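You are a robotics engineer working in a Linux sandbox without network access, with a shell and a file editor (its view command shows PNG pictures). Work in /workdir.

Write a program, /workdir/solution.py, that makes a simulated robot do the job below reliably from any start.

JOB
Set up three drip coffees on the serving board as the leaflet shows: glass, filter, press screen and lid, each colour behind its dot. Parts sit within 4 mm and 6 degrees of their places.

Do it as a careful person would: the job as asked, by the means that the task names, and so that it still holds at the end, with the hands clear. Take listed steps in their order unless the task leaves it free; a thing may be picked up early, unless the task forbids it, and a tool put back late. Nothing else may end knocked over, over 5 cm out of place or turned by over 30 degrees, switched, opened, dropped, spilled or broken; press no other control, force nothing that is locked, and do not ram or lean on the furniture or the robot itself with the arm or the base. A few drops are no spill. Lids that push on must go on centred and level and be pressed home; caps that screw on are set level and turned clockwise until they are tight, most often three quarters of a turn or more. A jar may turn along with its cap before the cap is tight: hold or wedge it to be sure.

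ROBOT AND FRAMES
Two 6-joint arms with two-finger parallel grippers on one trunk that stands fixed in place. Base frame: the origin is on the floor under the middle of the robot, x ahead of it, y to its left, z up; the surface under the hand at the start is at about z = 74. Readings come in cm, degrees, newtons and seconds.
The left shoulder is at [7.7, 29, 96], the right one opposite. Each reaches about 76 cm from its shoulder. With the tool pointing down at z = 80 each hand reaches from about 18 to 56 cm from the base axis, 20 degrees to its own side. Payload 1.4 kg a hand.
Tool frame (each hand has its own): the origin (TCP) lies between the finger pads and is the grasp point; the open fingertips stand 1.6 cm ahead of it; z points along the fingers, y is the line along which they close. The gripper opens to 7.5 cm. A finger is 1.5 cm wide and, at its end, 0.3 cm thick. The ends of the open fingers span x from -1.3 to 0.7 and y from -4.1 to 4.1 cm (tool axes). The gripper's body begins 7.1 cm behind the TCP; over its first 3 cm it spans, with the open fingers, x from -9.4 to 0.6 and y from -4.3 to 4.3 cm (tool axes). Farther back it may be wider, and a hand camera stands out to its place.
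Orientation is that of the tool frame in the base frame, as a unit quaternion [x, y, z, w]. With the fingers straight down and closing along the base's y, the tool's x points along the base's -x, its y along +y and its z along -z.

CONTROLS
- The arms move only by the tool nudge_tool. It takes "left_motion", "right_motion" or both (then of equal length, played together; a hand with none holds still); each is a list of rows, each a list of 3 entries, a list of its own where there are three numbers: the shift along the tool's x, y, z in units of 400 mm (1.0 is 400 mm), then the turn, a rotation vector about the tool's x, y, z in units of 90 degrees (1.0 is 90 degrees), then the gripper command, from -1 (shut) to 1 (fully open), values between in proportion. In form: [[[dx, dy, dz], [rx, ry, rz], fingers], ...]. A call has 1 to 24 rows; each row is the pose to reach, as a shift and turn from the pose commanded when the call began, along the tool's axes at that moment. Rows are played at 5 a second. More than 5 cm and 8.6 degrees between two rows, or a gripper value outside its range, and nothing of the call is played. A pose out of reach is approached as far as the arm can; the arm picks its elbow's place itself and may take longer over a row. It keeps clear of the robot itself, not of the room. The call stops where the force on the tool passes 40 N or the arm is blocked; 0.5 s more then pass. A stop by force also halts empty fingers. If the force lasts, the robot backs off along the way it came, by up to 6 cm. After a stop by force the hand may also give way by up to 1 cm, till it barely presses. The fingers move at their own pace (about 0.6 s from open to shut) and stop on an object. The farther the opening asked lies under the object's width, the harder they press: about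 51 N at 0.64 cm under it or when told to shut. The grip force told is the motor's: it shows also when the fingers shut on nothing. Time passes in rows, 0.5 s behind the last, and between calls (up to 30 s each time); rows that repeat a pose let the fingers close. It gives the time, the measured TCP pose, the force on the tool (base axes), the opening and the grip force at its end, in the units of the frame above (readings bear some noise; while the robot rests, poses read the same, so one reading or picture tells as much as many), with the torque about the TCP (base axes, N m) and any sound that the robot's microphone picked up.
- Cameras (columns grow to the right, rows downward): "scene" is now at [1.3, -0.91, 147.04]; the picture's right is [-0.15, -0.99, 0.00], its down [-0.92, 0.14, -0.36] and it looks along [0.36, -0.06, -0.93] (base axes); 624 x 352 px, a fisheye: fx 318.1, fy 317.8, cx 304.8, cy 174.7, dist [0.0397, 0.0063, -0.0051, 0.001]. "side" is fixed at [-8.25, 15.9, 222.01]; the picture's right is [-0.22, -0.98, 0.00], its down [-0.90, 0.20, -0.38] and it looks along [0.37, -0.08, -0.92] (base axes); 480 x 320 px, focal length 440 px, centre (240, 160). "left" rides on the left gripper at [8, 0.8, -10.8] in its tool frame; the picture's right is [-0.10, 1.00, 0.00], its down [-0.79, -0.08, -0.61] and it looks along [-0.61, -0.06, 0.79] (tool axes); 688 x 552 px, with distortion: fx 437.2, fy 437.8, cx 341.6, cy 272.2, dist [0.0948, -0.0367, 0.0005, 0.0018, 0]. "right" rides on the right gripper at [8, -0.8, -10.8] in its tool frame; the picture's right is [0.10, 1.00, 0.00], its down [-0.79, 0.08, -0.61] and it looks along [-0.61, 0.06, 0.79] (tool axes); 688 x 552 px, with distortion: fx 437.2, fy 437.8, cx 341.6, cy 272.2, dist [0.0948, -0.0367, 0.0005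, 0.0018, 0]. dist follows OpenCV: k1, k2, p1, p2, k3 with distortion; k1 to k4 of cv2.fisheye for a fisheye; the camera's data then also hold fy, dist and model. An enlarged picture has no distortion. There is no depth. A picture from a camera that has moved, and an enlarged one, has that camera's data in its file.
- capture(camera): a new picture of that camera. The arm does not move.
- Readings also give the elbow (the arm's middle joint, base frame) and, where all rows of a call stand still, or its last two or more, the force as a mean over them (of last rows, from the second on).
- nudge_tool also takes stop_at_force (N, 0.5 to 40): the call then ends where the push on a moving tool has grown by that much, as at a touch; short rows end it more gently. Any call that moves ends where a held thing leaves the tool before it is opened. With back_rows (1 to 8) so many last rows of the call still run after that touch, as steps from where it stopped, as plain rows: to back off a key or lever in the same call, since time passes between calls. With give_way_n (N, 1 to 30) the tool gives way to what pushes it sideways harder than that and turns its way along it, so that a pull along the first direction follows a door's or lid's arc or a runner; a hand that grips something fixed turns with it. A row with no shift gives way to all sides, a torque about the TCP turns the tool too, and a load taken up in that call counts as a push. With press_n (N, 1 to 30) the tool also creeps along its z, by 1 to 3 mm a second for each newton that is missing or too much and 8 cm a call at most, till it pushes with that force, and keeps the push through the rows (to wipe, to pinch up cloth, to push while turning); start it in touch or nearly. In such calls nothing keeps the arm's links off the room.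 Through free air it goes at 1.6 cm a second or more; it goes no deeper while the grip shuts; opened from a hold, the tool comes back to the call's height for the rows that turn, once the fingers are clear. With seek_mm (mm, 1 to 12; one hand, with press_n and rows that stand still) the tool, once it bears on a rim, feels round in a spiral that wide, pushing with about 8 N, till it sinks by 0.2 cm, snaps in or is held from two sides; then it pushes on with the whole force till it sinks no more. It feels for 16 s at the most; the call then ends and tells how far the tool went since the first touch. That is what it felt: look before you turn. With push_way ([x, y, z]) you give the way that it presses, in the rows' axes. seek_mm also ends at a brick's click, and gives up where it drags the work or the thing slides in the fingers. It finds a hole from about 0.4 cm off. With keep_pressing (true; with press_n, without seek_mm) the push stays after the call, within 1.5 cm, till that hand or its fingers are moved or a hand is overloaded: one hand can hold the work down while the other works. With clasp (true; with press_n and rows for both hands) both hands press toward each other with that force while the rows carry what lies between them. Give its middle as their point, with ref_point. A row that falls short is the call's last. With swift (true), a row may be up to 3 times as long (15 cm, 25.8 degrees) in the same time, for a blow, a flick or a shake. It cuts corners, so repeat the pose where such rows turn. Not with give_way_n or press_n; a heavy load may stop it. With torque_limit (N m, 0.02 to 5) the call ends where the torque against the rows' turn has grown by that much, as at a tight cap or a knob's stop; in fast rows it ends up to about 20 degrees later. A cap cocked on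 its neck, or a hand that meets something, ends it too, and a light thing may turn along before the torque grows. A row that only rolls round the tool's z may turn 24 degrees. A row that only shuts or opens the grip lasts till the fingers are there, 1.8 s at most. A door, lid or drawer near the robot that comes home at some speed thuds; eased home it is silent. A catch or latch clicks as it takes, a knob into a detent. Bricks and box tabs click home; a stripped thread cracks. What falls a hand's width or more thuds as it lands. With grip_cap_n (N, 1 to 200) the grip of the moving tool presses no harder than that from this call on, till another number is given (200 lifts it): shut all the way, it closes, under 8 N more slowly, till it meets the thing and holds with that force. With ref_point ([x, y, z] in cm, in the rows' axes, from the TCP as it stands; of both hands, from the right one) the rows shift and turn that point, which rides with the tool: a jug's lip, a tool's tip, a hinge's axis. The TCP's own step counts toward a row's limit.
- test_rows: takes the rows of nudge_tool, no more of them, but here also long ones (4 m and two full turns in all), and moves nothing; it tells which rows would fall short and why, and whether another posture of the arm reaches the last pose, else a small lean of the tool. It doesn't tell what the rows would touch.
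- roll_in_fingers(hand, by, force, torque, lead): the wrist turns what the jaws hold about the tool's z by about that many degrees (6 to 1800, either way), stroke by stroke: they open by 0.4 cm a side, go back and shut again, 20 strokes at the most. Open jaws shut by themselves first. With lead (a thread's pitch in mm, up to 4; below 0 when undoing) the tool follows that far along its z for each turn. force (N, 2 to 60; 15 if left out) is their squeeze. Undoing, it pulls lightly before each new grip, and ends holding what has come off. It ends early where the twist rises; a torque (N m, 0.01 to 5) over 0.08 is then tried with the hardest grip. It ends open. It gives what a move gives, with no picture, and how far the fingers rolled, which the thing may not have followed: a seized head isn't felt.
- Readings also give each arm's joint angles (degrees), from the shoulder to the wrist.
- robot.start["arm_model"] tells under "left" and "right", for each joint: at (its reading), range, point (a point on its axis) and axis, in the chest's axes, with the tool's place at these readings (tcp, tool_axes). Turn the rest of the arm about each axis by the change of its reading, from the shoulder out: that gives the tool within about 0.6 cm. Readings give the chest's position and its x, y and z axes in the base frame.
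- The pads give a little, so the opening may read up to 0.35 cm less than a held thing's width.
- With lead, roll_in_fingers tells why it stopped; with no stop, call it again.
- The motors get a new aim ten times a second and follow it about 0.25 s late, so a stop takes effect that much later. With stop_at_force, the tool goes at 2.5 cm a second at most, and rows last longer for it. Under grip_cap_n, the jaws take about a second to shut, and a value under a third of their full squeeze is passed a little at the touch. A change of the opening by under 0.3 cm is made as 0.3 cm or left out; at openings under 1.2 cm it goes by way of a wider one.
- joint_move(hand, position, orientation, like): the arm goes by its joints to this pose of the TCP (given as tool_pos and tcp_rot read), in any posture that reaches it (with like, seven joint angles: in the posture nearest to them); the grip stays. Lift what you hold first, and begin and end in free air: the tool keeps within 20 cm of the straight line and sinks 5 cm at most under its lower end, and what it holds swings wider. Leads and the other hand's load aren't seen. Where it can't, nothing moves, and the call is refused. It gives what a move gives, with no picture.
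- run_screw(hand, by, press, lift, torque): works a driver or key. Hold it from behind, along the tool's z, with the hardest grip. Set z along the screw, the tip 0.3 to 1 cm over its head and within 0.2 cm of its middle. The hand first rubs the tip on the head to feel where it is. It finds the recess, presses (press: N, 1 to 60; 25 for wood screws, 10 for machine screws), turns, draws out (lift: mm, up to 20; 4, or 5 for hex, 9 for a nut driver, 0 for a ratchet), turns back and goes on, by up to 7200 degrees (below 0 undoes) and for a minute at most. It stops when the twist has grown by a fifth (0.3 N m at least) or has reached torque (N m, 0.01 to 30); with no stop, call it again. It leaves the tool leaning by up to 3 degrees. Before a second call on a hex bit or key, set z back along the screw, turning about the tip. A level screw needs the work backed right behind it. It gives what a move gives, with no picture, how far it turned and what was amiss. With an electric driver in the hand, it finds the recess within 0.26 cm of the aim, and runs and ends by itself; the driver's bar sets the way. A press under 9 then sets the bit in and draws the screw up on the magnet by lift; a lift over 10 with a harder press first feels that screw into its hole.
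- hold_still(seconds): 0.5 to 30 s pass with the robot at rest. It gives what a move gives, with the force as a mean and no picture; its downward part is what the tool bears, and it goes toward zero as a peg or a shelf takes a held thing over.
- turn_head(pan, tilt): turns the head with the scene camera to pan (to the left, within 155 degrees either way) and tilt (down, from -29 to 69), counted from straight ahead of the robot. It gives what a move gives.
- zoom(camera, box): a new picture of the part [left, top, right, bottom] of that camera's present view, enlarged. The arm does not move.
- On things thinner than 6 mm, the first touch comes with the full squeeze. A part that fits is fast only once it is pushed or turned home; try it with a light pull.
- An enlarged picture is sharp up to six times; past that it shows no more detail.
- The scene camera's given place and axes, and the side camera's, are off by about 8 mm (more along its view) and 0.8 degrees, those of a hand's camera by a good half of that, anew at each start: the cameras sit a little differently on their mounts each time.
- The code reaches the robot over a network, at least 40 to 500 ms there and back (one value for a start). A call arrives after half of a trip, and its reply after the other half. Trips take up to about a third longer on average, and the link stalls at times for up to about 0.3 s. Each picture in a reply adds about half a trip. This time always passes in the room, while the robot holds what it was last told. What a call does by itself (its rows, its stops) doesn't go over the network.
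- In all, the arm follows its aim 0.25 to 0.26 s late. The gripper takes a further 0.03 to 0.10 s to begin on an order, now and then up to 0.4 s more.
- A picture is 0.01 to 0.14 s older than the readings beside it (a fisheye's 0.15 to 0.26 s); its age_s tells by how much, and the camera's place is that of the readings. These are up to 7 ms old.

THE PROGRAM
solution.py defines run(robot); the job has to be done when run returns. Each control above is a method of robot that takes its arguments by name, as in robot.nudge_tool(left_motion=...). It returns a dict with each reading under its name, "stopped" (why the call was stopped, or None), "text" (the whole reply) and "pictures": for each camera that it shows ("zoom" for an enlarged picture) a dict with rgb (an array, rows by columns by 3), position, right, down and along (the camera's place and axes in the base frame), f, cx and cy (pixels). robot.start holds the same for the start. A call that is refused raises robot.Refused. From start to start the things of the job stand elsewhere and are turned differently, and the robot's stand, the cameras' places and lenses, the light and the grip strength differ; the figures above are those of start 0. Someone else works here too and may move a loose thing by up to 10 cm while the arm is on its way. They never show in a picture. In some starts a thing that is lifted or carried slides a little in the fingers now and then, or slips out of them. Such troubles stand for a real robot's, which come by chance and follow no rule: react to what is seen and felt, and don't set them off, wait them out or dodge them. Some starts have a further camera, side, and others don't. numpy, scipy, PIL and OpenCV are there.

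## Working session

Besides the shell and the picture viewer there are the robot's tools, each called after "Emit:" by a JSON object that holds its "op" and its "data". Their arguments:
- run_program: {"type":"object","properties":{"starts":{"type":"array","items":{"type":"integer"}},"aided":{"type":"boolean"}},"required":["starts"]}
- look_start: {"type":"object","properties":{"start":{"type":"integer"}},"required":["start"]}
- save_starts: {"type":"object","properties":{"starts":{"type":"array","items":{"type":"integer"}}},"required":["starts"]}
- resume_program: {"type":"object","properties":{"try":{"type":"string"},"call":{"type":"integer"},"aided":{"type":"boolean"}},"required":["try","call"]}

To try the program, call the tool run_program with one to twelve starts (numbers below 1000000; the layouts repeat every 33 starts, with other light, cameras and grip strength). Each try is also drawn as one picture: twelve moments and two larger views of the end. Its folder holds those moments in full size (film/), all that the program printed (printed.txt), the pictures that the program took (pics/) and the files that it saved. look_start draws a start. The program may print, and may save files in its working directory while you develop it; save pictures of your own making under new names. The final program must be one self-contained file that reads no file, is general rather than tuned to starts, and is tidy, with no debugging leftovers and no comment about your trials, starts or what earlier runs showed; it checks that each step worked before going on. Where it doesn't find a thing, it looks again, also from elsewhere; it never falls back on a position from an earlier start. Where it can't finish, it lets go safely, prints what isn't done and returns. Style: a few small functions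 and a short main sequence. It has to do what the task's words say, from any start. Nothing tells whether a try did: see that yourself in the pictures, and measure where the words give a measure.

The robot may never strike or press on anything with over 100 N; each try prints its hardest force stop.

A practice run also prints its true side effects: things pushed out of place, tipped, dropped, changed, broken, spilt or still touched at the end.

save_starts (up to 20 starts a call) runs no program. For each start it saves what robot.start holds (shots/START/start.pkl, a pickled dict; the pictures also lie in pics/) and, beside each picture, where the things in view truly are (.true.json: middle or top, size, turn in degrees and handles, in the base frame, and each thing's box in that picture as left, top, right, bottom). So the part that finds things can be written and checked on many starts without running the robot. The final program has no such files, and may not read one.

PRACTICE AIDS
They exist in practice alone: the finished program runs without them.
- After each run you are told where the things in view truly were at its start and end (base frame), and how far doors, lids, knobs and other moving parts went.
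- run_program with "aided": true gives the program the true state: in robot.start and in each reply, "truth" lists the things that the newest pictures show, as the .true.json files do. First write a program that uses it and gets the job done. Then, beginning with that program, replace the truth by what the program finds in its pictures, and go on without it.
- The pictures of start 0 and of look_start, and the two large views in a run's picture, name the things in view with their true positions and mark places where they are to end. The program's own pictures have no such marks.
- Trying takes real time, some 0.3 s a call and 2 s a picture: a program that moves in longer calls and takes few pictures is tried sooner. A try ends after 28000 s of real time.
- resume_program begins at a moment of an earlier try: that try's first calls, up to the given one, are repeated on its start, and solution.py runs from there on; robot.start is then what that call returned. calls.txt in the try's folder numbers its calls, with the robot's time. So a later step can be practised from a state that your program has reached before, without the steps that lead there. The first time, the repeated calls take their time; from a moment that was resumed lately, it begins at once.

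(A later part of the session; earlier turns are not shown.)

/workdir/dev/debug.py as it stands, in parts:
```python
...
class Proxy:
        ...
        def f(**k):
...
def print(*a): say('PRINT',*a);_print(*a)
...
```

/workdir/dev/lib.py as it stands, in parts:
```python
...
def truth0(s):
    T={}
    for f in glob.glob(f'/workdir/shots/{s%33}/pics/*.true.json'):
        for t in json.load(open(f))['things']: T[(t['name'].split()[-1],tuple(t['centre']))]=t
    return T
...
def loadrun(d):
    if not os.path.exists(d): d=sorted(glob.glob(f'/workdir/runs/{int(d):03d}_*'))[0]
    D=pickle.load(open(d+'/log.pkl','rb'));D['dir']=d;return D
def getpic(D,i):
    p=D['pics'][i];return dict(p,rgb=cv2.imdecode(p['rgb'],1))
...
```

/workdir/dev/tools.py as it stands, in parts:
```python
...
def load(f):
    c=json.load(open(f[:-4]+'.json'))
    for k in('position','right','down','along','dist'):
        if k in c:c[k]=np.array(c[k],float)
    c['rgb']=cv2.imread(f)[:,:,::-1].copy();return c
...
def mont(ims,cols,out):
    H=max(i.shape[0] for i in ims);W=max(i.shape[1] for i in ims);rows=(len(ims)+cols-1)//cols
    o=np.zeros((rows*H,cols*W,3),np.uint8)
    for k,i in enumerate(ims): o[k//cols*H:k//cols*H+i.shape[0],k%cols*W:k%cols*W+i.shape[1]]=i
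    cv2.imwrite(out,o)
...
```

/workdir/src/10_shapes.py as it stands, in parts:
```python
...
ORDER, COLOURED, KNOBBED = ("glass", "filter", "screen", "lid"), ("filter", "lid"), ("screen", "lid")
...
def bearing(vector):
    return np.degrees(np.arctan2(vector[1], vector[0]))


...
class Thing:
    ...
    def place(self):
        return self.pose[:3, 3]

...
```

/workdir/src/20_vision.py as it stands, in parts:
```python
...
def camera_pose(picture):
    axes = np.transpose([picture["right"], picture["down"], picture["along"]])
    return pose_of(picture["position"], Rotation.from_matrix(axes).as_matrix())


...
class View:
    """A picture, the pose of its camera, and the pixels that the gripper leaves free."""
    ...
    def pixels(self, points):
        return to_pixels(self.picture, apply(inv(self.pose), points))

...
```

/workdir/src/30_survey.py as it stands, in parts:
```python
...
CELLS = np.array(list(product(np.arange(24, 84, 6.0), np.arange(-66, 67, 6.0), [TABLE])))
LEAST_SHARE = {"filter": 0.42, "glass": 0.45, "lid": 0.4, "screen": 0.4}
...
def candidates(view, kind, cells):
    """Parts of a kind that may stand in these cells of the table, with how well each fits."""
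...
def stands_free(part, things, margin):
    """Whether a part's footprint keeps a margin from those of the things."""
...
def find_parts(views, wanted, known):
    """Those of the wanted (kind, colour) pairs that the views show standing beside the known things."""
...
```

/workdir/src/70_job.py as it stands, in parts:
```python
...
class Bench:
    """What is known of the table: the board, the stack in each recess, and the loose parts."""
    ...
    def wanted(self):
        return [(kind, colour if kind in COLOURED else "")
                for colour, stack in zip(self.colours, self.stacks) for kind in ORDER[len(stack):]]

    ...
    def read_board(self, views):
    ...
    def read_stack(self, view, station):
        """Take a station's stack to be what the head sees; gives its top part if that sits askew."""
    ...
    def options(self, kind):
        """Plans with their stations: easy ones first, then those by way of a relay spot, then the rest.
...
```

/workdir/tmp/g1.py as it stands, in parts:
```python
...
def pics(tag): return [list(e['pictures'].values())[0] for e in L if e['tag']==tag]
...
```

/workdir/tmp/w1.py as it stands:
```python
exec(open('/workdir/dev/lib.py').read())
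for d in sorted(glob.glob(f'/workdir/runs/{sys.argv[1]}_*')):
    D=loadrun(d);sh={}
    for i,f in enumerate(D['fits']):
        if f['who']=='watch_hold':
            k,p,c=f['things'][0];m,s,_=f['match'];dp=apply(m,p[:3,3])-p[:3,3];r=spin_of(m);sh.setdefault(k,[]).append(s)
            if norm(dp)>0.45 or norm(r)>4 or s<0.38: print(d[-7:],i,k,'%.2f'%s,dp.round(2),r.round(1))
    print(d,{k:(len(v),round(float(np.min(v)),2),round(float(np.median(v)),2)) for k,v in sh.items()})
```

Emit:
{"op": "run_program", "data": {"starts": [8,11,12,13,14,16,18,19,20,21,22,23]}}

```text
start 8: the program ran to its end; ended at 467 s after 267 calls; force stops 0; side effects: none; picture: runs/012_start8/film.png
truly, at the start (base frame, cm): coffee glass middle [32.9, 16.0, 77.8], turned -114.0 degrees; coffee filter middle [42.5, 37.8, 76.9], turned -53.0 degrees; press screen middle [37.3, -20.7, 75.6], turned -67.0 degrees; filter lid middle [46.6, -37.7, 75.4], turned -91.0 degrees; coffee glass middle [53.8, 23.9, 77.8], turned -63.0 degrees; coffee filter middle [54.5, 34.3, 76.9], turned 179.0 degrees; press screen middle [53.8, -20.7, 75.6], turned 53.0 degrees; filter lid middle [55.3, -30.1, 75.4], turned -89.0 degrees; coffee glass middle [39.7, 25.8, 77.8], turned -111.0 degrees; coffee filter middle [70.7, 37.7, 76.9], turned -28.0 degrees; press screen middle [40.5, -28.8, 75.6], turned -57.0 degrees; filter lid middle [52.4, -46.1, 75.4], turned -119.0 degrees; serving board middle [48.7, 2.0, 75.1], turned -90.0 degrees
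truly, at the end (base frame, cm): coffee glass middle [49.7, -8.5, 79.0], turned -145.0 degrees; coffee filter middle [49.8, 12.7, 85.0], turned -88.0 degrees; press screen middle [49.8, 12.7, 86.1], turned -29.0 degrees; filter lid middle [49.7, 12.7, 88.7], turned -36.0 degrees; coffee glass middle [49.7, 12.6, 79.0], turned -78.0 degrees; coffee filter middle [49.7, 2.0, 85.0], turned 142.0 degrees; press screen middle [50.0, -8.3, 86.1], turned 68.0 degrees; filter lid middle [49.7, 2.0, 88.7], turned -54.0 degrees; coffee glass middle [49.7, 1.9, 79.0], turned -142.0 degrees; coffee filter middle [49.9, -8.4, 85.0], turned -40.0 degrees; press screen middle [49.8, 2.1, 86.1], turned -24.0 degrees; filter lid middle [49.8, -8.5, 88.7], turned -74.0 degrees
calls 267 pics 91 cpu 66

start 11: the program ran to its end; ended at 416 s after 270 calls; force stops 0; side effects: none; picture: runs/012_start11/film.png
truly, at the start (base frame, cm): coffee glass middle [46.4, 24.0, 77.8], turned -102.0 degrees; coffee filter middle [34.0, 46.2, 76.9], turned -66.0 degrees; press screen middle [32.8, -11.8, 75.6], turned -76.0 degrees; filter lid middle [42.3, -42.5, 75.4], turned 0.0 degrees; coffee glass middle [59.8, 21.3, 77.8], turned -76.0 degrees; coffee filter middle [59.2, 33.0, 76.9], turned -59.0 degrees; press screen middle [46.3, -21.8, 75.6], turned 67.0 degrees; filter lid middle [55.1, -23.7, 75.4], turned 108.0 degrees; coffee glass middle [45.2, 32.7, 77.8], turned -84.0 degrees; coffee filter middle [52.1, 47.1, 76.9], turned -62.0 degrees; press screen middle [42.0, -31.7, 75.6], turned -54.0 degrees; filter lid middle [53.8, -39.6, 75.4], turned -97.0 degrees; serving board middle [48.7, 2.0, 75.1], turned -90.0 degrees; leaflet middle [73.3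, -9.2, 87.3], turned -94.0 degrees
truly, at the end (base frame, cm): coffee glass middle [49.8, 12.6, 79.0], turned -115.0 degrees; coffee filter middle [49.8, 12.7, 85.0], turned -117.0 degrees; press screen middle [50.0, 12.6, 86.1], turned -42.0 degrees; filter lid middle [49.9, 12.8, 88.7], turned 61.0 degrees; coffee glass middle [49.5, -8.4, 79.0], turned -133.0 degrees; coffee filter middle [49.8, 1.9, 85.0], turned -93.0 degrees; press screen middle [49.5, -8.3, 86.1], turned 80.0 degrees; filter lid middle [49.8, 2.0, 88.7], turned 139.0 degrees; coffee glass middle [49.9, 1.9, 79.0], turned -120.0 degrees; coffee filter middle [49.4, -8.4, 85.0], turned -134.0 degrees; press screen middle [49.7, 2.0, 86.1], turned -19.0 degrees; filter lid middle [49.5, -8.4, 88.7], turned -60.0 degrees
calls 270 pics 90 cpu 68

start 12: the program ran to its end; ended at 425 s after 265 calls; force stops 0; side effects: none; picture: runs/012_start12/film.png
truly, at the start (base frame, cm): coffee glass middle [35.0, 25.1, 77.8], turned -81.0 degrees; coffee filter middle [42.0, 44.7, 76.9], turned -71.0 degrees; press screen middle [45.4, -19.3, 75.6], turned 122.0 degrees; filter lid middle [35.9, -36.6, 75.4], turned -104.0 degrees; coffee glass middle [51.0, 23.3, 77.8], turned -79.0 degrees; coffee filter middle [61.6, 34.9, 76.9], turned -90.0 degrees; press screen middle [52.9, -19.5, 75.6], turned -88.0 degrees; filter lid middle [56.7, -29.7, 75.4], turned -63.0 degrees; coffee glass middle [45.6, 32.5, 77.8], turned -71.0 degrees; coffee filter middle [55.4, 49.4, 76.9], turned -66.0 degrees; press screen middle [41.0, -27.9, 75.6], turned -59.0 degrees; filter lid middle [66.1, -31.8, 75.4], turned -62.0 degrees
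truly, at the end (base frame, cm): coffee glass middle [49.7, -8.7, 79.0], turned -113.0 degrees; coffee filter middle [49.7, 12.7, 85.0], turned -113.0 degrees; press screen middle [49.8, 2.1, 86.1], turned 144.0 degrees; filter lid middle [49.6, 12.8, 88.7], turned -46.0 degrees; coffee glass middle [49.7, 12.6, 79.0], turned -93.0 degrees; coffee filter middle [49.7, 2.0, 85.0], turned -126.0 degrees; press screen middle [49.6, -8.5, 86.1], turned -77.0 degrees; filter lid middle [49.8, 2.1, 88.7], turned -30.0 degrees; coffee glass middle [49.8, 2.0, 79.0], turned -107.0 degrees; coffee filter middle [49.6, -8.7, 85.0], turned -154.0 degrees; press screen middle [49.7, 12.8, 86.1], turned 8.0 degrees; filter lid middle [49.6, -8.6, 88.7], turned -35.0 degrees
Looking again: the screen is not where it was.
calls 265 pics 94 cpu 78

start 13: the program ran to its end; ended at 464 s after 240 calls; force stops 0; side effects: none; picture: runs/012_start13/film.png
truly, at the start (base frame, cm): coffee glass middle [42.5, 15.2, 77.8], turned -106.0 degrees; coffee filter middle [35.5, 38.6, 76.9], turned 21.0 degrees; press screen middle [43.7, -31.7, 75.6], turned -83.0 degrees; filter lid middle [32.7, -43.3, 75.4], turned -95.0 degrees; coffee glass middle [55.4, 13.8, 77.8], turned -73.0 degrees; coffee filter middle [65.5, 23.9, 76.9], turned -70.0 degrees; press screen middle [59.6, -24.4, 75.6], turned 176.0 degrees; filter lid middle [49.1, -40.8, 75.4], turned -65.0 degrees; coffee glass middle [39.7, 23.5, 77.8], turned -94.0 degrees; coffee filter middle [61.9, 35.5, 76.9], turned -74.0 degrees; press screen middle [50.9, -31.2, 75.6], turned -110.0 degrees; filter lid middle [66.8, -46.3, 75.4], turned -90.0 degrees
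truly, at the end (base frame, cm): coffee glass middle [49.8, -18.6, 79.0], turned -150.0 degrees; coffee filter middle [49.8, 2.7, 85.0], turned -29.0 degrees; press screen middle [49.6, -7.8, 86.1], turned -54.0 degrees; filter lid middle [32.7, -43.3, 75.4], turned -95.0 degrees; coffee glass middle [49.7, 2.6, 79.0], turned -83.0 degrees; coffee filter middle [49.5, -7.8, 85.0], turned -105.0 degrees; press screen middle [59.6, -24.4, 75.6], turned 176.0 degrees; filter lid middle [49.1, -40.8, 75.4], turned -65.0 degrees; coffee glass middle [49.5, -8.0, 79.0], turned -125.0 degrees; coffee filter middle [49.6, -18.5, 85.0], turned -165.0 degrees; press screen middle [49.8, 2.7, 86.1], turned -68.0 degrees; filter lid middle [66.8, -46.3, 75.4], turned -90.0 degrees
Looking again: the filter is not where it was.
Looking again: no screen is found within reach.
Looking again: no screen is found within reach.
Looking again: no screen is found within reach.
Looking again: no screen is found within reach.
Looking again: no screen is found within reach.
Looking again: no screen is found within reach.
Looking again: no screen is found within reach.
Not done: red lid, yellow lid, screen, blue lid
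calls 240 pics 98 cpu 101

start 14: the program ran to its end; ended at 433 s after 283 calls; force stops 0; side effects: none; picture: runs/012_start14/film.png
truly, at the start (base frame, cm): coffee glass middle [31.0, 12.1, 77.8], turned -6.0 degrees; coffee filter middle [36.7, 35.7, 76.9], turned -51.0 degrees; press screen middle [41.2, -31.4, 75.6], turned -90.0 degrees; filter lid middle [45.5, -40.0, 75.4], turned -108.0 degrees; coffee glass middle [56.8, 14.7, 77.8], turned -68.0 degrees; coffee filter middle [52.1, 26.1, 76.9], turned -100.0 degrees; press screen middle [58.7, -28.6, 75.6], turned -72.0 degrees; filter lid middle [67.8, -32.8, 75.4], turned -86.0 degrees; coffee glass middle [38.7, 21.5, 77.8], turned -58.0 degrees; coffee filter middle [65.6, 31.4, 76.9], turned -94.0 degrees; press screen middle [48.7, -29.7, 75.6], turned -83.0 degrees; filter lid middle [48.7, -54.9, 75.4], turned -56.0 degrees; serving board middle [48.7, -8.0, 75.1], turned -90.0 degrees
truly, at the end (base frame, cm): coffee glass middle [49.7, -18.5, 79.0], turned -52.0 degrees; coffee filter middle [49.6, 2.6, 85.0], turned -93.0 degrees; press screen middle [49.9, -18.6, 86.1], turned -70.0 degrees; filter lid middle [49.7, 2.7, 88.7], turned -60.0 degrees; coffee glass middle [49.5, 2.5, 79.0], turned -84.0 degrees; coffee filter middle [50.0, -8.0, 85.0], turned -137.0 degrees; press screen middle [49.9, -7.8, 86.1], turned -50.0 degrees; filter lid middle [50.0, -7.9, 88.7], turned -53.0 degrees; coffee glass middle [49.9, -8.1, 79.0], turned -85.0 degrees; coffee filter middle [49.8, -18.5, 85.0], turned -132.0 degrees; press screen middle [49.7, 2.8, 86.1], turned -47.0 degrees; filter lid middle [49.8, -18.7, 88.7], turned -10.0 degrees
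calls 283 pics 94 cpu 71

start 16: the program ran to its end; ended at 346 s after 205 calls; force stops 0; side effects: none; picture: runs/012_start16/film.png
truly, at the start (base frame, cm): coffee glass middle [39.2, 15.0, 77.8], turned -74.0 degrees; coffee filter middle [33.7, 28.0, 76.9], turned -107.0 degrees; press screen middle [46.0, -31.9, 75.6], turned -72.0 degrees; filter lid middle [42.3, -50.1, 75.4], turned -89.0 degrees; coffee glass middle [54.4, 14.4, 77.8], turned -116.0 degrees; coffee filter middle [66.4, 18.8, 76.9], turned -64.0 degrees; press screen middle [61.0, -18.6, 75.6], turned -56.0 degrees; filter lid middle [51.3, -40.1, 75.4], turned -107.0 degrees; coffee glass middle [45.4, 24.7, 77.8], turned -65.0 degrees; coffee filter middle [66.8, 35.8, 76.9], turned 46.0 degrees; press screen middle [34.4, -31.2, 75.6], turned -69.0 degrees; filter lid middle [53.7, -55.1, 75.4], turned -111.0 degrees; serving board middle [48.7, -8.0, 75.1], turned -90.0 degrees
truly, at the end (base frame, cm): coffee glass middle [49.8, -18.4, 79.0], turned -111.0 degrees; coffee filter middle [49.7, 2.7, 85.0], turned -134.0 degrees; press screen middle [49.7, 2.8, 86.1], turned -32.0 degrees; filter lid middle [42.3, -50.1, 75.4], turned -89.0 degrees; coffee glass middle [49.8, 2.6, 79.0], turned -131.0 degrees; coffee filter middle [49.7, -7.9, 85.0], turned -96.0 degrees; press screen middle [61.0, -18.6, 75.6], turned -56.0 degrees; filter lid middle [51.3, -40.1, 75.4], turned -107.0 degrees; coffee glass middle [49.7, -8.0, 79.0], turned -98.0 degrees; coffee filter middle [49.6, -18.5, 85.0], turned -7.0 degrees; press screen middle [49.8, -7.8, 86.1], turned -41.0 degrees; filter lid middle [53.7, -55.1, 75.4], turned -111.0 degrees
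Looking again: no screen is found within reach.
Looking again: no screen is found within reach.
Looking again: no screen is found within reach.
Looking again: no screen is found within reach.
Looking again: no screen is found within reach.
Looking again: no screen is found within reach.
Looking again: no screen is found within reach.
Not done: red lid, yellow lid, screen, blue lid
calls 205 pics 81 cpu 82

start 18: the program ran to its end; ended at 428 s after 274 calls; force stops 0; side effects: none; picture: runs/012_start18/film.png
truly, at the start (base frame, cm): coffee glass middle [45.1, 19.2, 77.8], turned -123.0 degrees; coffee filter middle [50.4, 33.3, 76.9], turned -103.0 degrees; press screen middle [38.4, -14.2, 75.6], turned -76.0 degrees; filter lid middle [47.1, -46.4, 75.4], turned -58.0 degrees; coffee glass middle [59.0, 19.7, 77.8], turned 170.0 degrees; coffee filter middle [63.8, 30.7, 76.9], turned -85.0 degrees; press screen middle [58.5, -25.7, 75.6], turned 112.0 degrees; filter lid middle [55.8, -35.3, 75.4], turned -91.0 degrees; coffee glass middle [40.4, 31.5, 77.8], turned 163.0 degrees; coffee filter middle [52.4, 44.9, 76.9], turned -62.0 degrees; press screen middle [48.7, -33.2, 75.6], turned -93.0 degrees; filter lid middle [69.5, -40.1, 75.4], turned -73.0 degrees
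truly, at the end (base frame, cm): coffee glass middle [54.8, -13.5, 79.0], turned -155.0 degrees; coffee filter middle [54.8, 7.3, 85.0], turned -131.0 degrees; press screen middle [54.8, 7.4, 86.1], turned -43.0 degrees; filter lid middle [54.9, 7.2, 88.7], turned 3.0 degrees; coffee glass middle [54.9, -3.1, 79.0], turned 148.0 degrees; coffee filter middle [54.7, -3.0, 85.0], turned -143.0 degrees; press screen middle [54.9, -13.4, 86.1], turned 127.0 degrees; filter lid middle [54.7, -2.9, 88.7], turned -54.0 degrees; coffee glass middle [54.7, 7.4, 79.0], turned 118.0 degrees; coffee filter middle [54.8, -13.6, 85.0], turned -110.0 degrees; press screen middle [54.7, -2.9, 86.1], turned -60.0 degrees; filter lid middle [54.9, -13.5, 88.7], turned -46.0 degrees
Looking again: the glass is not where it was.
calls 274 pics 96 cpu 79

start 19: the program ran to its end; ended at 424 s after 275 calls; force stops 0; side effects: none; picture: runs/012_start19/film.png
truly, at the start (base frame, cm): coffee glass middle [34.0, 12.1, 77.8], turned 20.0 degrees; coffee filter middle [42.7, 42.4, 76.9], turned -66.0 degrees; press screen middle [36.3, -11.2, 75.6], turned -85.0 degrees; filter lid middle [35.2, -42.3, 75.4], turned -68.0 degrees; coffee glass middle [42.4, 24.1, 77.8], turned -83.0 degrees; coffee filter middle [63.5, 33.4, 76.9], turned -92.0 degrees; press screen middle [44.3, -19.3, 75.6], turned -112.0 degrees; filter lid middle [66.4, -28.3, 75.4], turned -63.0 degrees; coffee glass middle [35.9, 32.1, 77.8], turned -81.0 degrees; coffee filter middle [63.4, 46.6, 76.9], turned -114.0 degrees; press screen middle [43.1, -28.2, 75.6], turned -88.0 degrees; filter lid middle [44.9, -42.2, 75.4], turned -53.0 degrees; serving board middle [48.7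, 2.0, 75.1], turned -90.0 degrees
truly, at the end (base frame, cm): coffee glass middle [49.7, -8.5, 79.0], turned -9.0 degrees; coffee filter middle [49.7, 12.5, 85.0], turned -106.0 degrees; press screen middle [49.6, 12.5, 86.1], turned -53.0 degrees; filter lid middle [49.7, 12.5, 88.7], turned -1.0 degrees; coffee glass middle [49.7, 12.5, 79.0], turned -95.0 degrees; coffee filter middle [49.6, 2.0, 85.0], turned -126.0 degrees; press screen middle [49.7, -8.3, 86.1], turned -101.0 degrees; filter lid middle [49.6, 2.1, 88.7], turned -29.0 degrees; coffee glass middle [49.6, 1.9, 79.0], turned -117.0 degrees; coffee filter middle [49.7, -8.4, 85.0], turned -170.0 degrees; press screen middle [49.6, 2.0, 86.1], turned -55.0 degrees; filter lid middle [49.6, -8.3, 88.7], turned -10.0 degrees
calls 275 pics 91 cpu 66

start 20: the program ran to its end; ended at 453 s after 284 calls; force stops 0; side effects: none; picture: runs/012_start20/film.png
truly, at the start (base frame, cm): coffee glass middle [33.3, 22.1, 77.8], turned -117.0 degrees; coffee filter middle [45.9, 36.6, 76.9], turned -80.0 degrees; press screen middle [35.0, -14.7, 75.6], turned -163.0 degrees; filter lid middle [43.7, -43.1, 75.4], turned -93.0 degrees; coffee glass middle [64.1, 22.9, 77.8], turned -115.0 degrees; coffee filter middle [65.7, 33.4, 76.9], turned -65.0 degrees; press screen middle [53.2, -18.5, 75.6], turned -116.0 degrees; filter lid middle [55.5, -29.6, 75.4], turned -96.0 degrees; coffee glass middle [35.1, 31.6, 77.8], turned -57.0 degrees; coffee filter middle [50.1, 48.1, 76.9], turned -178.0 degrees; press screen middle [47.4, -26.9, 75.6], turned -96.0 degrees; filter lid middle [61.6, -39.7, 75.4], turned -29.0 degrees; serving board middle [48.7, 2.0, 75.1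], turned -90.0 degrees; leaflet middle [72.8, -7.2, 87.3], turned -83.0 degrees
truly, at the end (base frame, cm): coffee glass middle [49.8, -8.5, 79.0], turned -147.0 degrees; coffee filter middle [49.9, 12.5, 85.0], turned -112.0 degrees; press screen middle [49.9, 12.4, 86.1], turned -128.0 degrees; filter lid middle [49.9, 12.5, 88.7], turned -29.0 degrees; coffee glass middle [49.8, 12.4, 79.0], turned -130.0 degrees; coffee filter middle [49.8, 2.2, 85.0], turned -118.0 degrees; press screen middle [49.8, -8.2, 86.1], turned -103.0 degrees; filter lid middle [49.6, 2.2, 88.7], turned -60.0 degrees; coffee glass middle [49.8, 2.1, 79.0], turned -93.0 degrees; coffee filter middle [49.8, -8.4, 85.0], turned 118.0 degrees; press screen middle [49.7, 2.2, 86.1], turned -65.0 degrees; filter lid middle [49.7, -8.3, 88.7], turned 8.0 degrees
calls 284 pics 94 cpu 70

start 21: the program ran to its end; ended at 389 s after 258 calls; force stops 0; side effects: none; picture: runs/012_start21/film.png
truly, at the start (base frame, cm): coffee glass middle [36.3, 14.6, 77.8], turned -89.0 degrees; coffee filter middle [44.8, 44.3, 76.9], turned -70.0 degrees; press screen middle [41.4, -18.1, 75.6], turned -104.0 degrees; filter lid middle [40.8, -42.4, 75.4], turned -66.0 degrees; coffee glass middle [53.3, 24.7, 77.8], turned -94.0 degrees; coffee filter middle [64.4, 32.7, 76.9], turned -123.0 degrees; press screen middle [54.8, -20.2, 75.6], turned -71.0 degrees; filter lid middle [61.9, -29.4, 75.4], turned -83.0 degrees; coffee glass middle [44.4, 29.8, 77.8], turned -101.0 degrees; coffee filter middle [58.3, 48.2, 76.9], turned -107.0 degrees; press screen middle [45.4, -32.3, 75.6], turned -119.0 degrees; filter lid middle [60.3, -38.3, 75.4], turned -82.0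 degrees; serving board middle [48.7, 2.0, 75.1], turned -90.0 degrees; leaflet middle [71.7, 0.9, 87.3], turned -86.0 degrees
truly, at the end (base frame, cm): coffee glass middle [49.8, -8.5, 79.0], turned -121.0 degrees; coffee filter middle [49.9, 12.7, 85.0], turned -112.0 degrees; press screen middle [49.8, 12.6, 86.1], turned -70.0 degrees; filter lid middle [50.0, 12.8, 88.7], turned -2.0 degrees; coffee glass middle [49.8, 12.6, 79.0], turned -108.0 degrees; coffee filter middle [49.7, 1.9, 85.0], turned -157.0 degrees; press screen middle [49.9, -8.3, 86.1], turned -58.0 degrees; filter lid middle [49.7, 2.0, 88.7], turned -46.0 degrees; coffee glass middle [49.7, 1.9, 79.0], turned -136.0 degrees; coffee filter middle [49.9, -8.4, 85.0], turned 168.0 degrees; press screen middle [49.7, 2.1, 86.1], turned -81.0 degrees; filter lid middle [49.8, -8.3, 88.7], turned -46.0 degrees
calls 258 pics 90 cpu 67

start 22: the program ran to its end; ended at 454 s after 267 calls; force stops 0; side effects: none; picture: runs/012_start22/film.png
truly, at the start (base frame, cm): coffee glass middle [36.2, 14.8, 77.8], turned -119.0 degrees; coffee filter middle [33.9, 35.9, 76.9], turned -99.0 degrees; press screen middle [34.3, -16.5, 75.6], turned 131.0 degrees; filter lid middle [41.5, -43.6, 75.4], turned -70.0 degrees; coffee glass middle [56.8, 23.5, 77.8], turned -64.0 degrees; coffee filter middle [57.9, 35.3, 76.9], turned -94.0 degrees; press screen middle [50.8, -21.8, 75.6], turned 108.0 degrees; filter lid middle [51.4, -30.0, 75.4], turned -74.0 degrees; coffee glass middle [46.8, 24.2, 77.8], turned -55.0 degrees; coffee filter middle [68.4, 39.6, 76.9], turned -80.0 degrees; press screen middle [43.2, -28.5, 75.6], turned -121.0 degrees; filter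 lid middle [58.5, -39.4, 75.4], turned -107.0 degrees; serving board middle [48.7, 2.0, 75.1], turned -90.0 degrees; leaflet middle [74.6, -11.3, 87.3], turned -87.0 degrees
truly, at the end (base frame, cm): coffee glass middle [49.7, -8.4, 79.0], turned -153.0 degrees; coffee filter middle [49.8, 12.8, 85.0], turned -132.0 degrees; press screen middle [49.7, 12.6, 86.1], turned 170.0 degrees; filter lid middle [49.7, 12.8, 88.7], turned -6.0 degrees; coffee glass middle [49.7, 12.6, 79.0], turned -79.0 degrees; coffee filter middle [49.5, 2.0, 85.0], turned -131.0 degrees; press screen middle [49.6, -8.2, 86.1], turned 122.0 degrees; filter lid middle [49.4, 2.0, 88.7], turned -38.0 degrees; coffee glass middle [49.6, 2.0, 79.0], turned -80.0 degrees; coffee filter middle [49.6, -8.4, 85.0], turned -106.0 degrees; press screen middle [49.6, 2.1, 86.1], turned -87.0 degrees; filter lid middle [49.5, -8.2, 88.7], turned -75.0 degrees
calls 267 pics 91 cpu 69

start 23: the program ran to its end; ended at 421 s after 265 calls; force stops 0; side effects: none; picture: runs/012_start23/film.png
truly, at the start (base frame, cm): coffee glass middle [32.1, 16.5, 77.8], turned -85.0 degrees; coffee filter middle [36.8, 47.0, 76.9], turned -97.0 degrees; press screen middle [37.9, -16.7, 75.6], turned -119.0 degrees; filter lid middle [43.0, -39.8, 75.4], turned -72.0 degrees; coffee glass middle [43.7, 22.8, 77.8], turned -87.0 degrees; coffee filter middle [61.0, 33.9, 76.9], turned -89.0 degrees; press screen middle [55.8, -19.9, 75.6], turned -96.0 degrees; filter lid middle [57.5, -32.9, 75.4], turned 93.0 degrees; coffee glass middle [35.1, 26.7, 77.8], turned -69.0 degrees; coffee filter middle [53.0, 46.3, 76.9], turned -52.0 degrees; press screen middle [45.1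, -26.1, 75.6], turned -116.0 degrees; filter lid middle [54.7, -44.9, 75.4], turned -108.0 degrees
truly, at the end (base frame, cm): coffee glass middle [49.8, -8.5, 79.0], turned -127.0 degrees; coffee filter middle [49.6, 12.6, 85.0], turned -146.0 degrees; press screen middle [49.6, 12.6, 86.1], turned -86.0 degrees; filter lid middle [49.7, 12.6, 88.7], turned -10.0 degrees; coffee glass middle [49.7, 12.6, 79.0], turned -97.0 degrees; coffee filter middle [49.7, 2.1, 85.0], turned -125.0 degrees; press screen middle [49.9, -8.3, 86.1], turned -83.0 degrees; filter lid middle [49.7, 2.2, 88.7], turned 130.0 degrees; coffee glass middle [49.8, 2.0, 79.0], turned -93.0 degrees; coffee filter middle [49.8, -8.4, 85.0], turned -125.0 degrees; press screen middle [49.7, 2.3, 86.1], turned -86.0 degrees; filter lid middle [49.8, -8.5, 88.7], turned -65.0 degrees
Looking again: the glass is not where it was.
calls 265 pics 94 cpu 78
```

```bash
cd /workdir && ls runs/012_start8 runs/012_start8/film | head -40; grep -h SURVEY runs/012_start13/out.txt runs/012_start16/out.txt | cut -c1-150; python3 tmp/w1.py 012 | grep -v "screen 0.00" | cut -c1-170; python3 - <<'EOF'
exec(open('/workdir/dev/lib.py').read())
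ims=[]
for d in ('runs/012_start13','runs/012_start16'):
    D=loadrun(d);pics=sorted({f['pic'] for f in D['fits'] if f['who']=='seen_at'})
    ims.append(getpic(D,pics[-1])['rgb'][60:480,:,::-1])
mont(ims,2,'tmp/m.png')
EOF
```

```text
runs/012_start8:
calls.txt
film
film.png
log.pkl
out.txt
pics
printed.txt
solution.py

runs/012_start8/film:
00_0s.png
01_30s.png
02_55s.png
03_75s.png
04_99s.png
05_129s.png
06_165s.png
07_209s.png
08_260s.png
09_309s.png
10_387s.png
11_467s.png
SURVEY [49.1  -6.68 74.  ] [0, 0, 0] missing [] off-table []
SURVEY [49.1  -6.69 73.99] [1, 1, 1] missing [] off-table []
SURVEY [49.09 -6.68 74.  ] [2, 2, 1] missing [] off-table []
SURVEY [49.09 -6.69 74.01] [2, 2, 2] missing [] off-table []
SURVEY [49.09 -6.69 74.01] [2, 2, 2] missing [] off-table []
SURVEY [49.09 -6.69 74.01] [3, 3, 2] missing [] off-table []
SURVEY [48.94 -6.65 74.02] [3, 3, 2] missing [] off-table []
SURVEY [48.94 -6.65 74.02] [3, 3, 2] missing [] off-table []
SURVEY [49.22 -6.76 73.99] [3, 3, 2] missing [('screen', '')] off-table []
SURVEY [49.22 -6.76 74.  ] [3, 3, 2] missing [] off-table []
SURVEY [49.09 -6.69 74.  ] [3, 3, 2] missing [] off-table []
SURVEY [48.87 -7.86 74.  ] [0, 0, 0] missing [] off-table []
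SURVEY [48.85 -7.89 73.99] [1, 1, 1] missing [] off-table []
SURVEY [48.84 -7.88 74.02] [2, 2, 2] missing [] off-table []
SURVEY [48.84 -7.88 74.02] [3, 3, 2] missing [('screen', '')] off-table []
SURVEY [48.91 -7.83 74.02] [3, 3, 2] missing [] off-table []
SURVEY [48.91 -7.83 74.02] [3, 3, 2] missing [] off-table []
SURVEY [48.77 -7.89 74.  ] [3, 3, 2] missing [('screen', '')] off-table []
SURVEY [48.77 -7.89 74.  ] [3, 3, 2] missing [('screen', '')] off-table []
SURVEY [48.85 -7.87 74.01] [3, 3, 2] missing [('screen', '')] off-table []
start11 26 glass 0.49 [-0.45  0.07  0.17] [-0.3 -2.7  0.1]
/workdir/runs/012_start11 {'glass': (13, 0.45, 0.48), 'filter': (9, 0.58, 0.61), 'screen': (9, 0.0, 0.58), 'lid': (9, 0.62, 0.67)}
/workdir/runs/012_start12 {'glass': (14, 0.4, 0.48), 'filter': (9, 0.56, 0.59), 'screen': (10, 0.0, 0.52), 'lid': (9, 0.62, 0.67)}
start13 20 glass 0.26 [ 0.21  0.02 -0.66] [ 0.   0.1 -0. ]
start13 21 glass 0.65 [ 1.19 -0.04  1.5 ] [-0.  -0.1  0.1]
start13 114 filter 0.55 [ 0.15 -0.    0.44] [-0.  -0.1  0. ]
start13 140 screen 0.36 [ 0.48 -0.04  0.17] [ 0.3 -6.  -0.1]
start13 141 screen 0.34 [0.38 0.02 0.45] [-0.6 -6.3  0.2]
start13 143 screen 0.59 [-0.14  0.04  0.12] [-0.3  7.7  0.1]
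start13 145 screen 0.51 [0.18 0.   0.42] [-0.1 -0.9  0. ]
start13 146 screen 0.52 [0.18 0.   0.43] [-0.1 -0.9  0. ]
/workdir/runs/012_start13 {'glass': (11, 0.26, 0.55), 'filter': (12, 0.54, 0.58), 'screen': (11, 0.0, 0.52)}
/workdir/runs/012_start14 {'glass': (17, 0.46, 0.51), 'filter': (9, 0.57, 0.59), 'screen': (10, 0.0, 0.57), 'lid': (9, 0.52, 0.66)}
/workdir/runs/012_start16 {'glass': (11, 0.48, 0.52), 'filter': (9, 0.54, 0.55), 'screen': (7, 0.0, 0.51)}
start18 38 glass 0.36 [-0.07  0.   -0.16] [ 0. -1. -0.]
/workdir/runs/012_start18 {'glass': (14, 0.36, 0.46), 'filter': (9, 0.54, 0.57), 'screen': (11, 0.0, 0.56), 'lid': (9, 0.56, 0.63)}
/workdir/runs/012_start19 {'glass': (9, 0.49, 0.54), 'filter': (9, 0.55, 0.58), 'screen': (9, 0.0, 0.56), 'lid': (10, 0.64, 0.7)}
start20 164 lid 0.66 [0.35 0.01 0.42] [ 0.  -0.2 -0.1]
/workdir/runs/012_start20 {'glass': (13, 0.42, 0.48), 'filter': (10, 0.58, 0.62), 'screen': (9, 0.0, 0.56), 'lid': (12, 0.6, 0.67)}
/workdir/runs/012_start21 {'glass': (11, 0.47, 0.51), 'filter': (9, 0.57, 0.58), 'screen': (9, 0.0, 0.63), 'lid': (9, 0.61, 0.69)}
start22 172 lid 0.72 [ 0.21 -0.01  0.42] [-0.1 -0.3  0.1]
/workdir/runs/012_start22 {'glass': (11, 0.42, 0.5), 'filter': (9, 0.53, 0.57), 'screen': (10, 0.0, 0.59), 'lid': (9, 0.67, 0.7)}
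/workdir/runs/012_start23 {'glass': (10, 0.44, 0.53), 'filter': (9, 0.55, 0.58), 'screen': (9, 0.0, 0.55), 'lid': (9, 0.6, 0.67)}
/workdir/runs/012_start8 {'glass': (10, 0.44, 0.52), 'filter': (9, 0.54, 0.57), 'screen': (10, 0.0, 0.52), 'lid': (10, 0.6, 0.65)}
```

View /workdir/tmp/m.png

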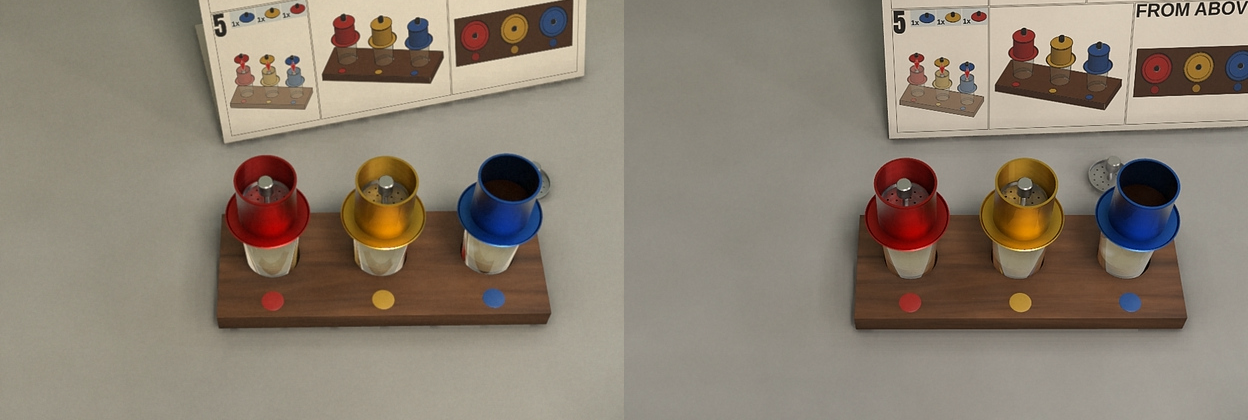

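```bash
cd /workdir && cat > tmp/w7.py <<'EOF'
exec(open('/workdir/dev/lib.py').read())
import types
from multiprocessing import Pool
def surveys(D):
    z=[i for i,p in enumerate(D['pics']) if 'dist' not in p];return [z[k:k+3] for k in range(0,len(z),3)]
def one(d):
    D=loadrun(d);s=int(d.split('start')[-1]);out=d+'\n'
    B=Bench(types.SimpleNamespace(start=pickle.load(open(f'shots/{s%33}/start.pkl','rb'))))
    for n,S in enumerate(surveys(D)):
        V=[View(p,camera_pose(p)@B.head.mount) for p in (getpic(D,i) for i in S)]
        B.read_board(V)
        for st in range(3):B.read_stack(V[0],st)
        if n in(0,5,6):
            off=[abs(v.pixels(CELLS)/v.free.shape[::-1]-0.5).max(1) for v in V]
            C={(tuple(p.place[:2].round(0).tolist())):round(float(sh),2) for k,v in enumerate(V) for sh,p,_ in candidates(v,'screen',CELLS[(np.argmin(off,0)==k)&(off[k]<.5)])}
            B.loose=find_parts(V,B.wanted(),[B.board]+B.placed)
            out+=f'{n} {C}\n   {[p.place[:2] for p in B.loose if p.kind=="screen"]}\n'
            if n: out+=str([(p.arm.name,round(p.cost),round(bearing(p.grasp[:3,2])),st) for p,st in islice(B.options('screen'),5)])+'\n'
    return out+str([e['text'][:150] for e in D['log'] if e['name']=='test_rows' and 'short' in e['text']][:3])
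if __name__=='__main__':
  for o in Pool(2).imap(one,['runs/012_start13','runs/012_start16']):print(o)
EOF
python3 tmp/w7.py
```

```text
runs/012_start13
0 {(51.0, -7.0): 0.4, (64.0, 26.0): 0.42, (44.0, -30.0): 0.63, (52.0, -30.0): 0.64, (60.0, -23.0): 0.63}
   [array([ 51.57, -29.75]), array([ 60.16, -22.86]), array([ 44.45, -30.42])]
5 {(76.0, 4.0): 0.4}
   [array([75.91,  3.58])]
[]
6 {(51.0, -7.0): 0.42, (76.0, 4.0): 0.41, (67.0, -44.0): 0.4}
   [array([75.81,  3.51])]
[]
[]
runs/012_start16
0 {(50.0, 2.0): 0.4, (61.0, -18.0): 0.63, (35.0, -31.0): 0.61, (34.0, -32.0): 0.44, (46.0, -32.0): 0.67}
   [array([ 46.25, -31.73]), array([ 61.11, -18.31]), array([ 34.65, -31.13])]
5 {(75.0, -2.0): 0.43}
   [array([75.43, -1.89])]
[]
6 {}
   []
[]
[]
```

```bash
cd /workdir && cat > tmp/w8.py <<'EOF'
exec(open('/workdir/dev/lib.py').read())
import types
from multiprocessing import Pool
for k in LEAST_SHARE: LEAST_SHARE[k]=0.33
def surveys(D):
    z=[i for i,p in enumerate(D['pics']) if 'dist' not in p];return [z[k:k+3] for k in range(0,len(z),3)]
def one(d):
    D=loadrun(d);s=int(d.split('start')[-1]);R=[]
    B=Bench(types.SimpleNamespace(start=pickle.load(open(f'shots/{s%33}/start.pkl','rb'))));T=truth0(s)
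    SS=surveys(D)
    for n in (0,len(SS)-1):
        V=[View(p,camera_pose(p)@B.head.mount) for p in (getpic(D,i) for i in SS[n])]
        B.read_board(V)
        for st in range(3):B.read_stack(V[0],st)
        off=[abs(v.pixels(CELLS)/v.free.shape[::-1]-0.5).max(1) for v in V]
        for kind in ORDER:
            best={}
            for k,v in enumerate(V):
                for sh,p,_ in candidates(v,kind,CELLS[(np.argmin(off,0)==k)&(off[k]<.5)]):
                    near=[(norm(np.array(c[:2])-p.place[:2]),nm,c) for nm,c in T if nm in ORDER and n==0]
                    tr=[c for dd,nm,c in near if dd<2.2 and nm==kind]
                    if tr: best[tr[0]]=max(best.get(tr[0],0),sh)
                    elif stands_free(p,[B.board]+B.placed,-1.2) and not any(dd<5 for dd,_,_ in near): R.append((kind,0,round(float(sh),2),s,p.place[:2].round().tolist()))
            R+=[(kind,1,round(float(sh),2),s,c[:2]) for c,sh in best.items()]
    return R
R=sum(Pool(2).map(one,sorted(glob.glob('runs/012_*'))+sorted(glob.glob('runs/011_*'))),[])
for kind in ORDER:
    t=sorted(r[2:] for r in R if r[:2]==(kind,1));f=sorted(r[2:] for r in R if r[:2]==(kind,0))
    print(kind,len(t),'true',t[:5],t[len(t)//2][0],'\n  false',len(f),f[::-1][:9])
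EOF
python3 tmp/w8.py
```

```text
glass 60 true [(0.67, 5, (65.0, 28.8)), (0.69, 10, (45.7, 24.6)), (0.69, 18, (40.4, 31.5)), (0.7, 5, (53.6, 31.1)), (0.7, 11, (59.8, 21.3))] 0.77 
  false 6 [(0.53, 16, [26.0, 71.0]), (0.41, 7, [27.0, -72.0]), (0.37, 5, [28.0, -69.0]), (0.36, 3, [28.0, -71.0]), (0.33, 20, [27.0, 70.0]), (0.33, 10, [28.0, -70.0])]
filter 60 true [(0.58, 7, (46.2, 33.9)), (0.58, 23, (53.0, 46.3)), (0.59, 18, (50.4, 33.3)), (0.6, 3, (42.2, 44.5)), (0.6, 4, (45.6, 45.0))] 0.64 
  false 0 []
screen 60 true [(0.53, 6, (36.6, -11.5)), (0.55, 1, (33.7, -7.5)), (0.55, 19, (36.3, -11.2)), (0.56, 3, (33.1, -19.7)), (0.56, 10, (32.3, -36.4))] 0.61 
  false 433 [(0.67, 30, [49.0, -32.0]), (0.67, 30, [49.0, -32.0]), (0.67, 30, [49.0, -32.0]), (0.64, 30, [54.0, -25.0]), (0.63, 30, [42.0, -26.0]), (0.62, 30, [41.0, -26.0]), (0.59, 4, [37.0, -30.0]), (0.55, 10, [50.0, -27.0]), (0.55, 10, [50.0, -27.0])]
lid 60 true [(0.66, 12, (66.1, -31.8)), (0.67, 13, (66.8, -46.3)), (0.68, 18, (69.5, -40.1)), (0.69, 6, (53.7, -48.8)), (0.69, 20, (61.6, -39.7))] 0.76 
  false 191 [(0.8, 30, [38.0, -41.0]), (0.8, 30, [38.0, -41.0]), (0.8, 30, [38.0, -41.0]), (0.8, 16, [52.0, -40.0]), (0.8, 16, [52.0, -40.0]), (0.8, 16, [52.0, -40.0]), (0.8, 16, [52.0, -40.0]), (0.79, 13, [50.0, -39.0]), (0.79, 13, [50.0, -39.0])]
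```

```bash
cd /workdir && sed -i 's/ if nm in ORDER and n==0\]/ if nm in ORDER]/; s/if tr: best/if tr and n: pass\n                    elif tr: best/' tmp/w8.py && python3 tmp/w8.py | grep false
```

```text
  false 6 [(0.53, 16, [26.0, 71.0]), (0.41, 7, [27.0, -72.0]), (0.37, 5, [28.0, -69.0]), (0.36, 3, [28.0, -71.0]), (0.33, 20, [27.0, 70.0]), (0.33, 10, [28.0, -70.0])]
  false 0 []
  false 397 [(0.42, 13, [76.0, 4.0]), (0.42, 1, [26.0, 71.0]), (0.41, 19, [75.0, 20.0]), (0.41, 14, [76.0, -5.0]), (0.41, 14, [76.0, -5.0]), (0.41, 14, [76.0, -5.0]), (0.4, 30, [81.0, -5.0]), (0.4, 30, [77.0, -26.0]), (0.4, 23, [83.0, 11.0])]
  false 141 [(0.55, 21, [62.0, 51.0]), (0.55, 21, [62.0, 51.0]), (0.55, 21, [62.0, 51.0]), (0.54, 22, [73.0, 42.0]), (0.54, 22, [73.0, 42.0]), (0.54, 12, [59.0, 53.0]), (0.53, 12, [59.0, 53.0]), (0.52, 30, [62.0, 49.0]), (0.52, 30, [62.0, 49.0])]
```

```bash
cd /workdir && cat > tmp/w9.py <<'EOF'
import re,numpy as np
np.set_printoptions(precision=2,suppress=True,linewidth=170)
TR={8:"0 1 0 -1 0 0 1 2 0 0 2 1 1 2 1 1 3 2 0 2 0 0 1 0",11:"1 1 2 -1 -2 1 1 2 1 -1 -3 1 3 1 0 0 -2 2 2 3 1 0 -2 1",12:"0 1 1 0 0 -2 0 2 0 0 -1 -2 0 3 1 1 -1 0 -1 3 1 1 -1 -1",
14:"-2 0 2 -1 0 0 -1 1 3 0 1 0 0 3 2 2 2 -1 0 2 3 1 1 -2",20:"1 -1 1 1 1 0 2 0 1 2 1 1 2 -1 0 2 1 3 2 0 -1 2 0 2",21:"1 1 0 -1 1 0 2 2 0 -1 2 1 1 1 0 1 2 2 3 3 0 0 1 2",
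22:"0 1 -1 0 0 1 1 3 -2 0 -1 1 0 1 -1 1 -1 3 0 3 -3 0 -2 3",23:"0 1 1 0 1 0 -1 1 0 1 1 1 -1 1 0 3 2 2 0 1 0 2 1 0"}
K=['glass','filter','screen','lid'];R=[]
num=lambda s:np.array([float(x) for x in re.findall(r'-?\d+\.?\d*(?:e-?\d+)?',s)])
for s,t in TR.items():
    T=num(t).reshape(4,3,2)/10;ax={}
    for l in open(f'runs/012_start{s}/out.txt'):
        if l.startswith('SURVEY'): by=num(l)[1]
        if l.startswith('TAKE'): arm,k=l.split()[1:3]
        if l.startswith('PUT'):
            g=num(l)[:3];h=num(l)[3];st=int(round((by+10.5-g[1])/10.5))
            if k=='glass':ax[st]=g[:2]
        if 'at release' in l: rel=num(l)[:2]
        if 'placed' in l and g[2]>74.5: R.append((K.index(k),arm=='left',st,h,*(g[:2]-ax[st]),*rel,*num(l)[:2],*T[K.index(k),st],*(T[K.index(k),st]-(T[min(K.index(k)-1,1),st] if k!='glass' else 0))))
R=np.array(R,float)
print('kind left n | goal-axis | at release | placed | true abs | true rel parent  (mean / sd)')
for k in range(4):
  for a in (0,1):
    r=R[(R[:,0]==k)&(R[:,1]==a)]
    if len(r)>2: print(K[k],a,len(r),r[:,4:].mean(0),'\n        ',r[:,4:].std(0),' meas err',(r[:,4:6]+r[:,8:10]-r[:,10:12]).mean(0),(r[:,4:6]+r[:,8:10]-r[:,10:12]).std(0))
EOF
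python3 tmp/w9.py
```

```text
kind left n | goal-axis | at release | placed | true abs | true rel parent  (mean / sd)
glass 0 6 [0.   0.   0.05 0.03 0.1  0.07 0.05 0.02 0.05 0.02] 
         [0.   0.   0.03 0.04 0.04 0.05 0.05 0.04 0.05 0.04]  meas err [0.05 0.05] [0.04 0.05]
glass 1 18 [0.   0.   0.05 0.01 0.06 0.01 0.03 0.01 0.03 0.01] 
         [0.   0.   0.09 0.09 0.11 0.09 0.11 0.1  0.11 0.1 ]  meas err [ 0.04 -0.  ] [0.05 0.03]
filter 1 24 [-0.01 -0.01  0.03 -0.01  0.13 -0.01  0.04  0.08  0.01  0.07] 
         [0.04 0.03 0.07 0.07 0.12 0.12 0.14 0.11 0.09 0.06]  meas err [ 0.08 -0.09] [0.12 0.12]
screen 0 18 [ 0.03 -0.03 -0.    0.01  0.06  0.06  0.05  0.17  0.03  0.12] 
         [0.07 0.06 0.08 0.06 0.12 0.09 0.13 0.12 0.07 0.08]  meas err [ 0.04 -0.14] [0.17 0.14]
screen 1 6 [ 0.06  0.    0.05 -0.01  0.06 -0.06  0.1   0.08 -0.   -0.08] 
         [0.06 0.03 0.06 0.06 0.11 0.07 0.13 0.09 0.1  0.07]  meas err [ 0.02 -0.14] [0.13 0.08]
lid 0 24 [ 0.04 -0.02  0.04  0.02 -0.03 -0.04  0.02  0.12 -0.02  0.04] 
         [0.07 0.05 0.07 0.05 0.12 0.11 0.15 0.14 0.08 0.09]  meas err [-0.01 -0.18] [0.13 0.17]
```

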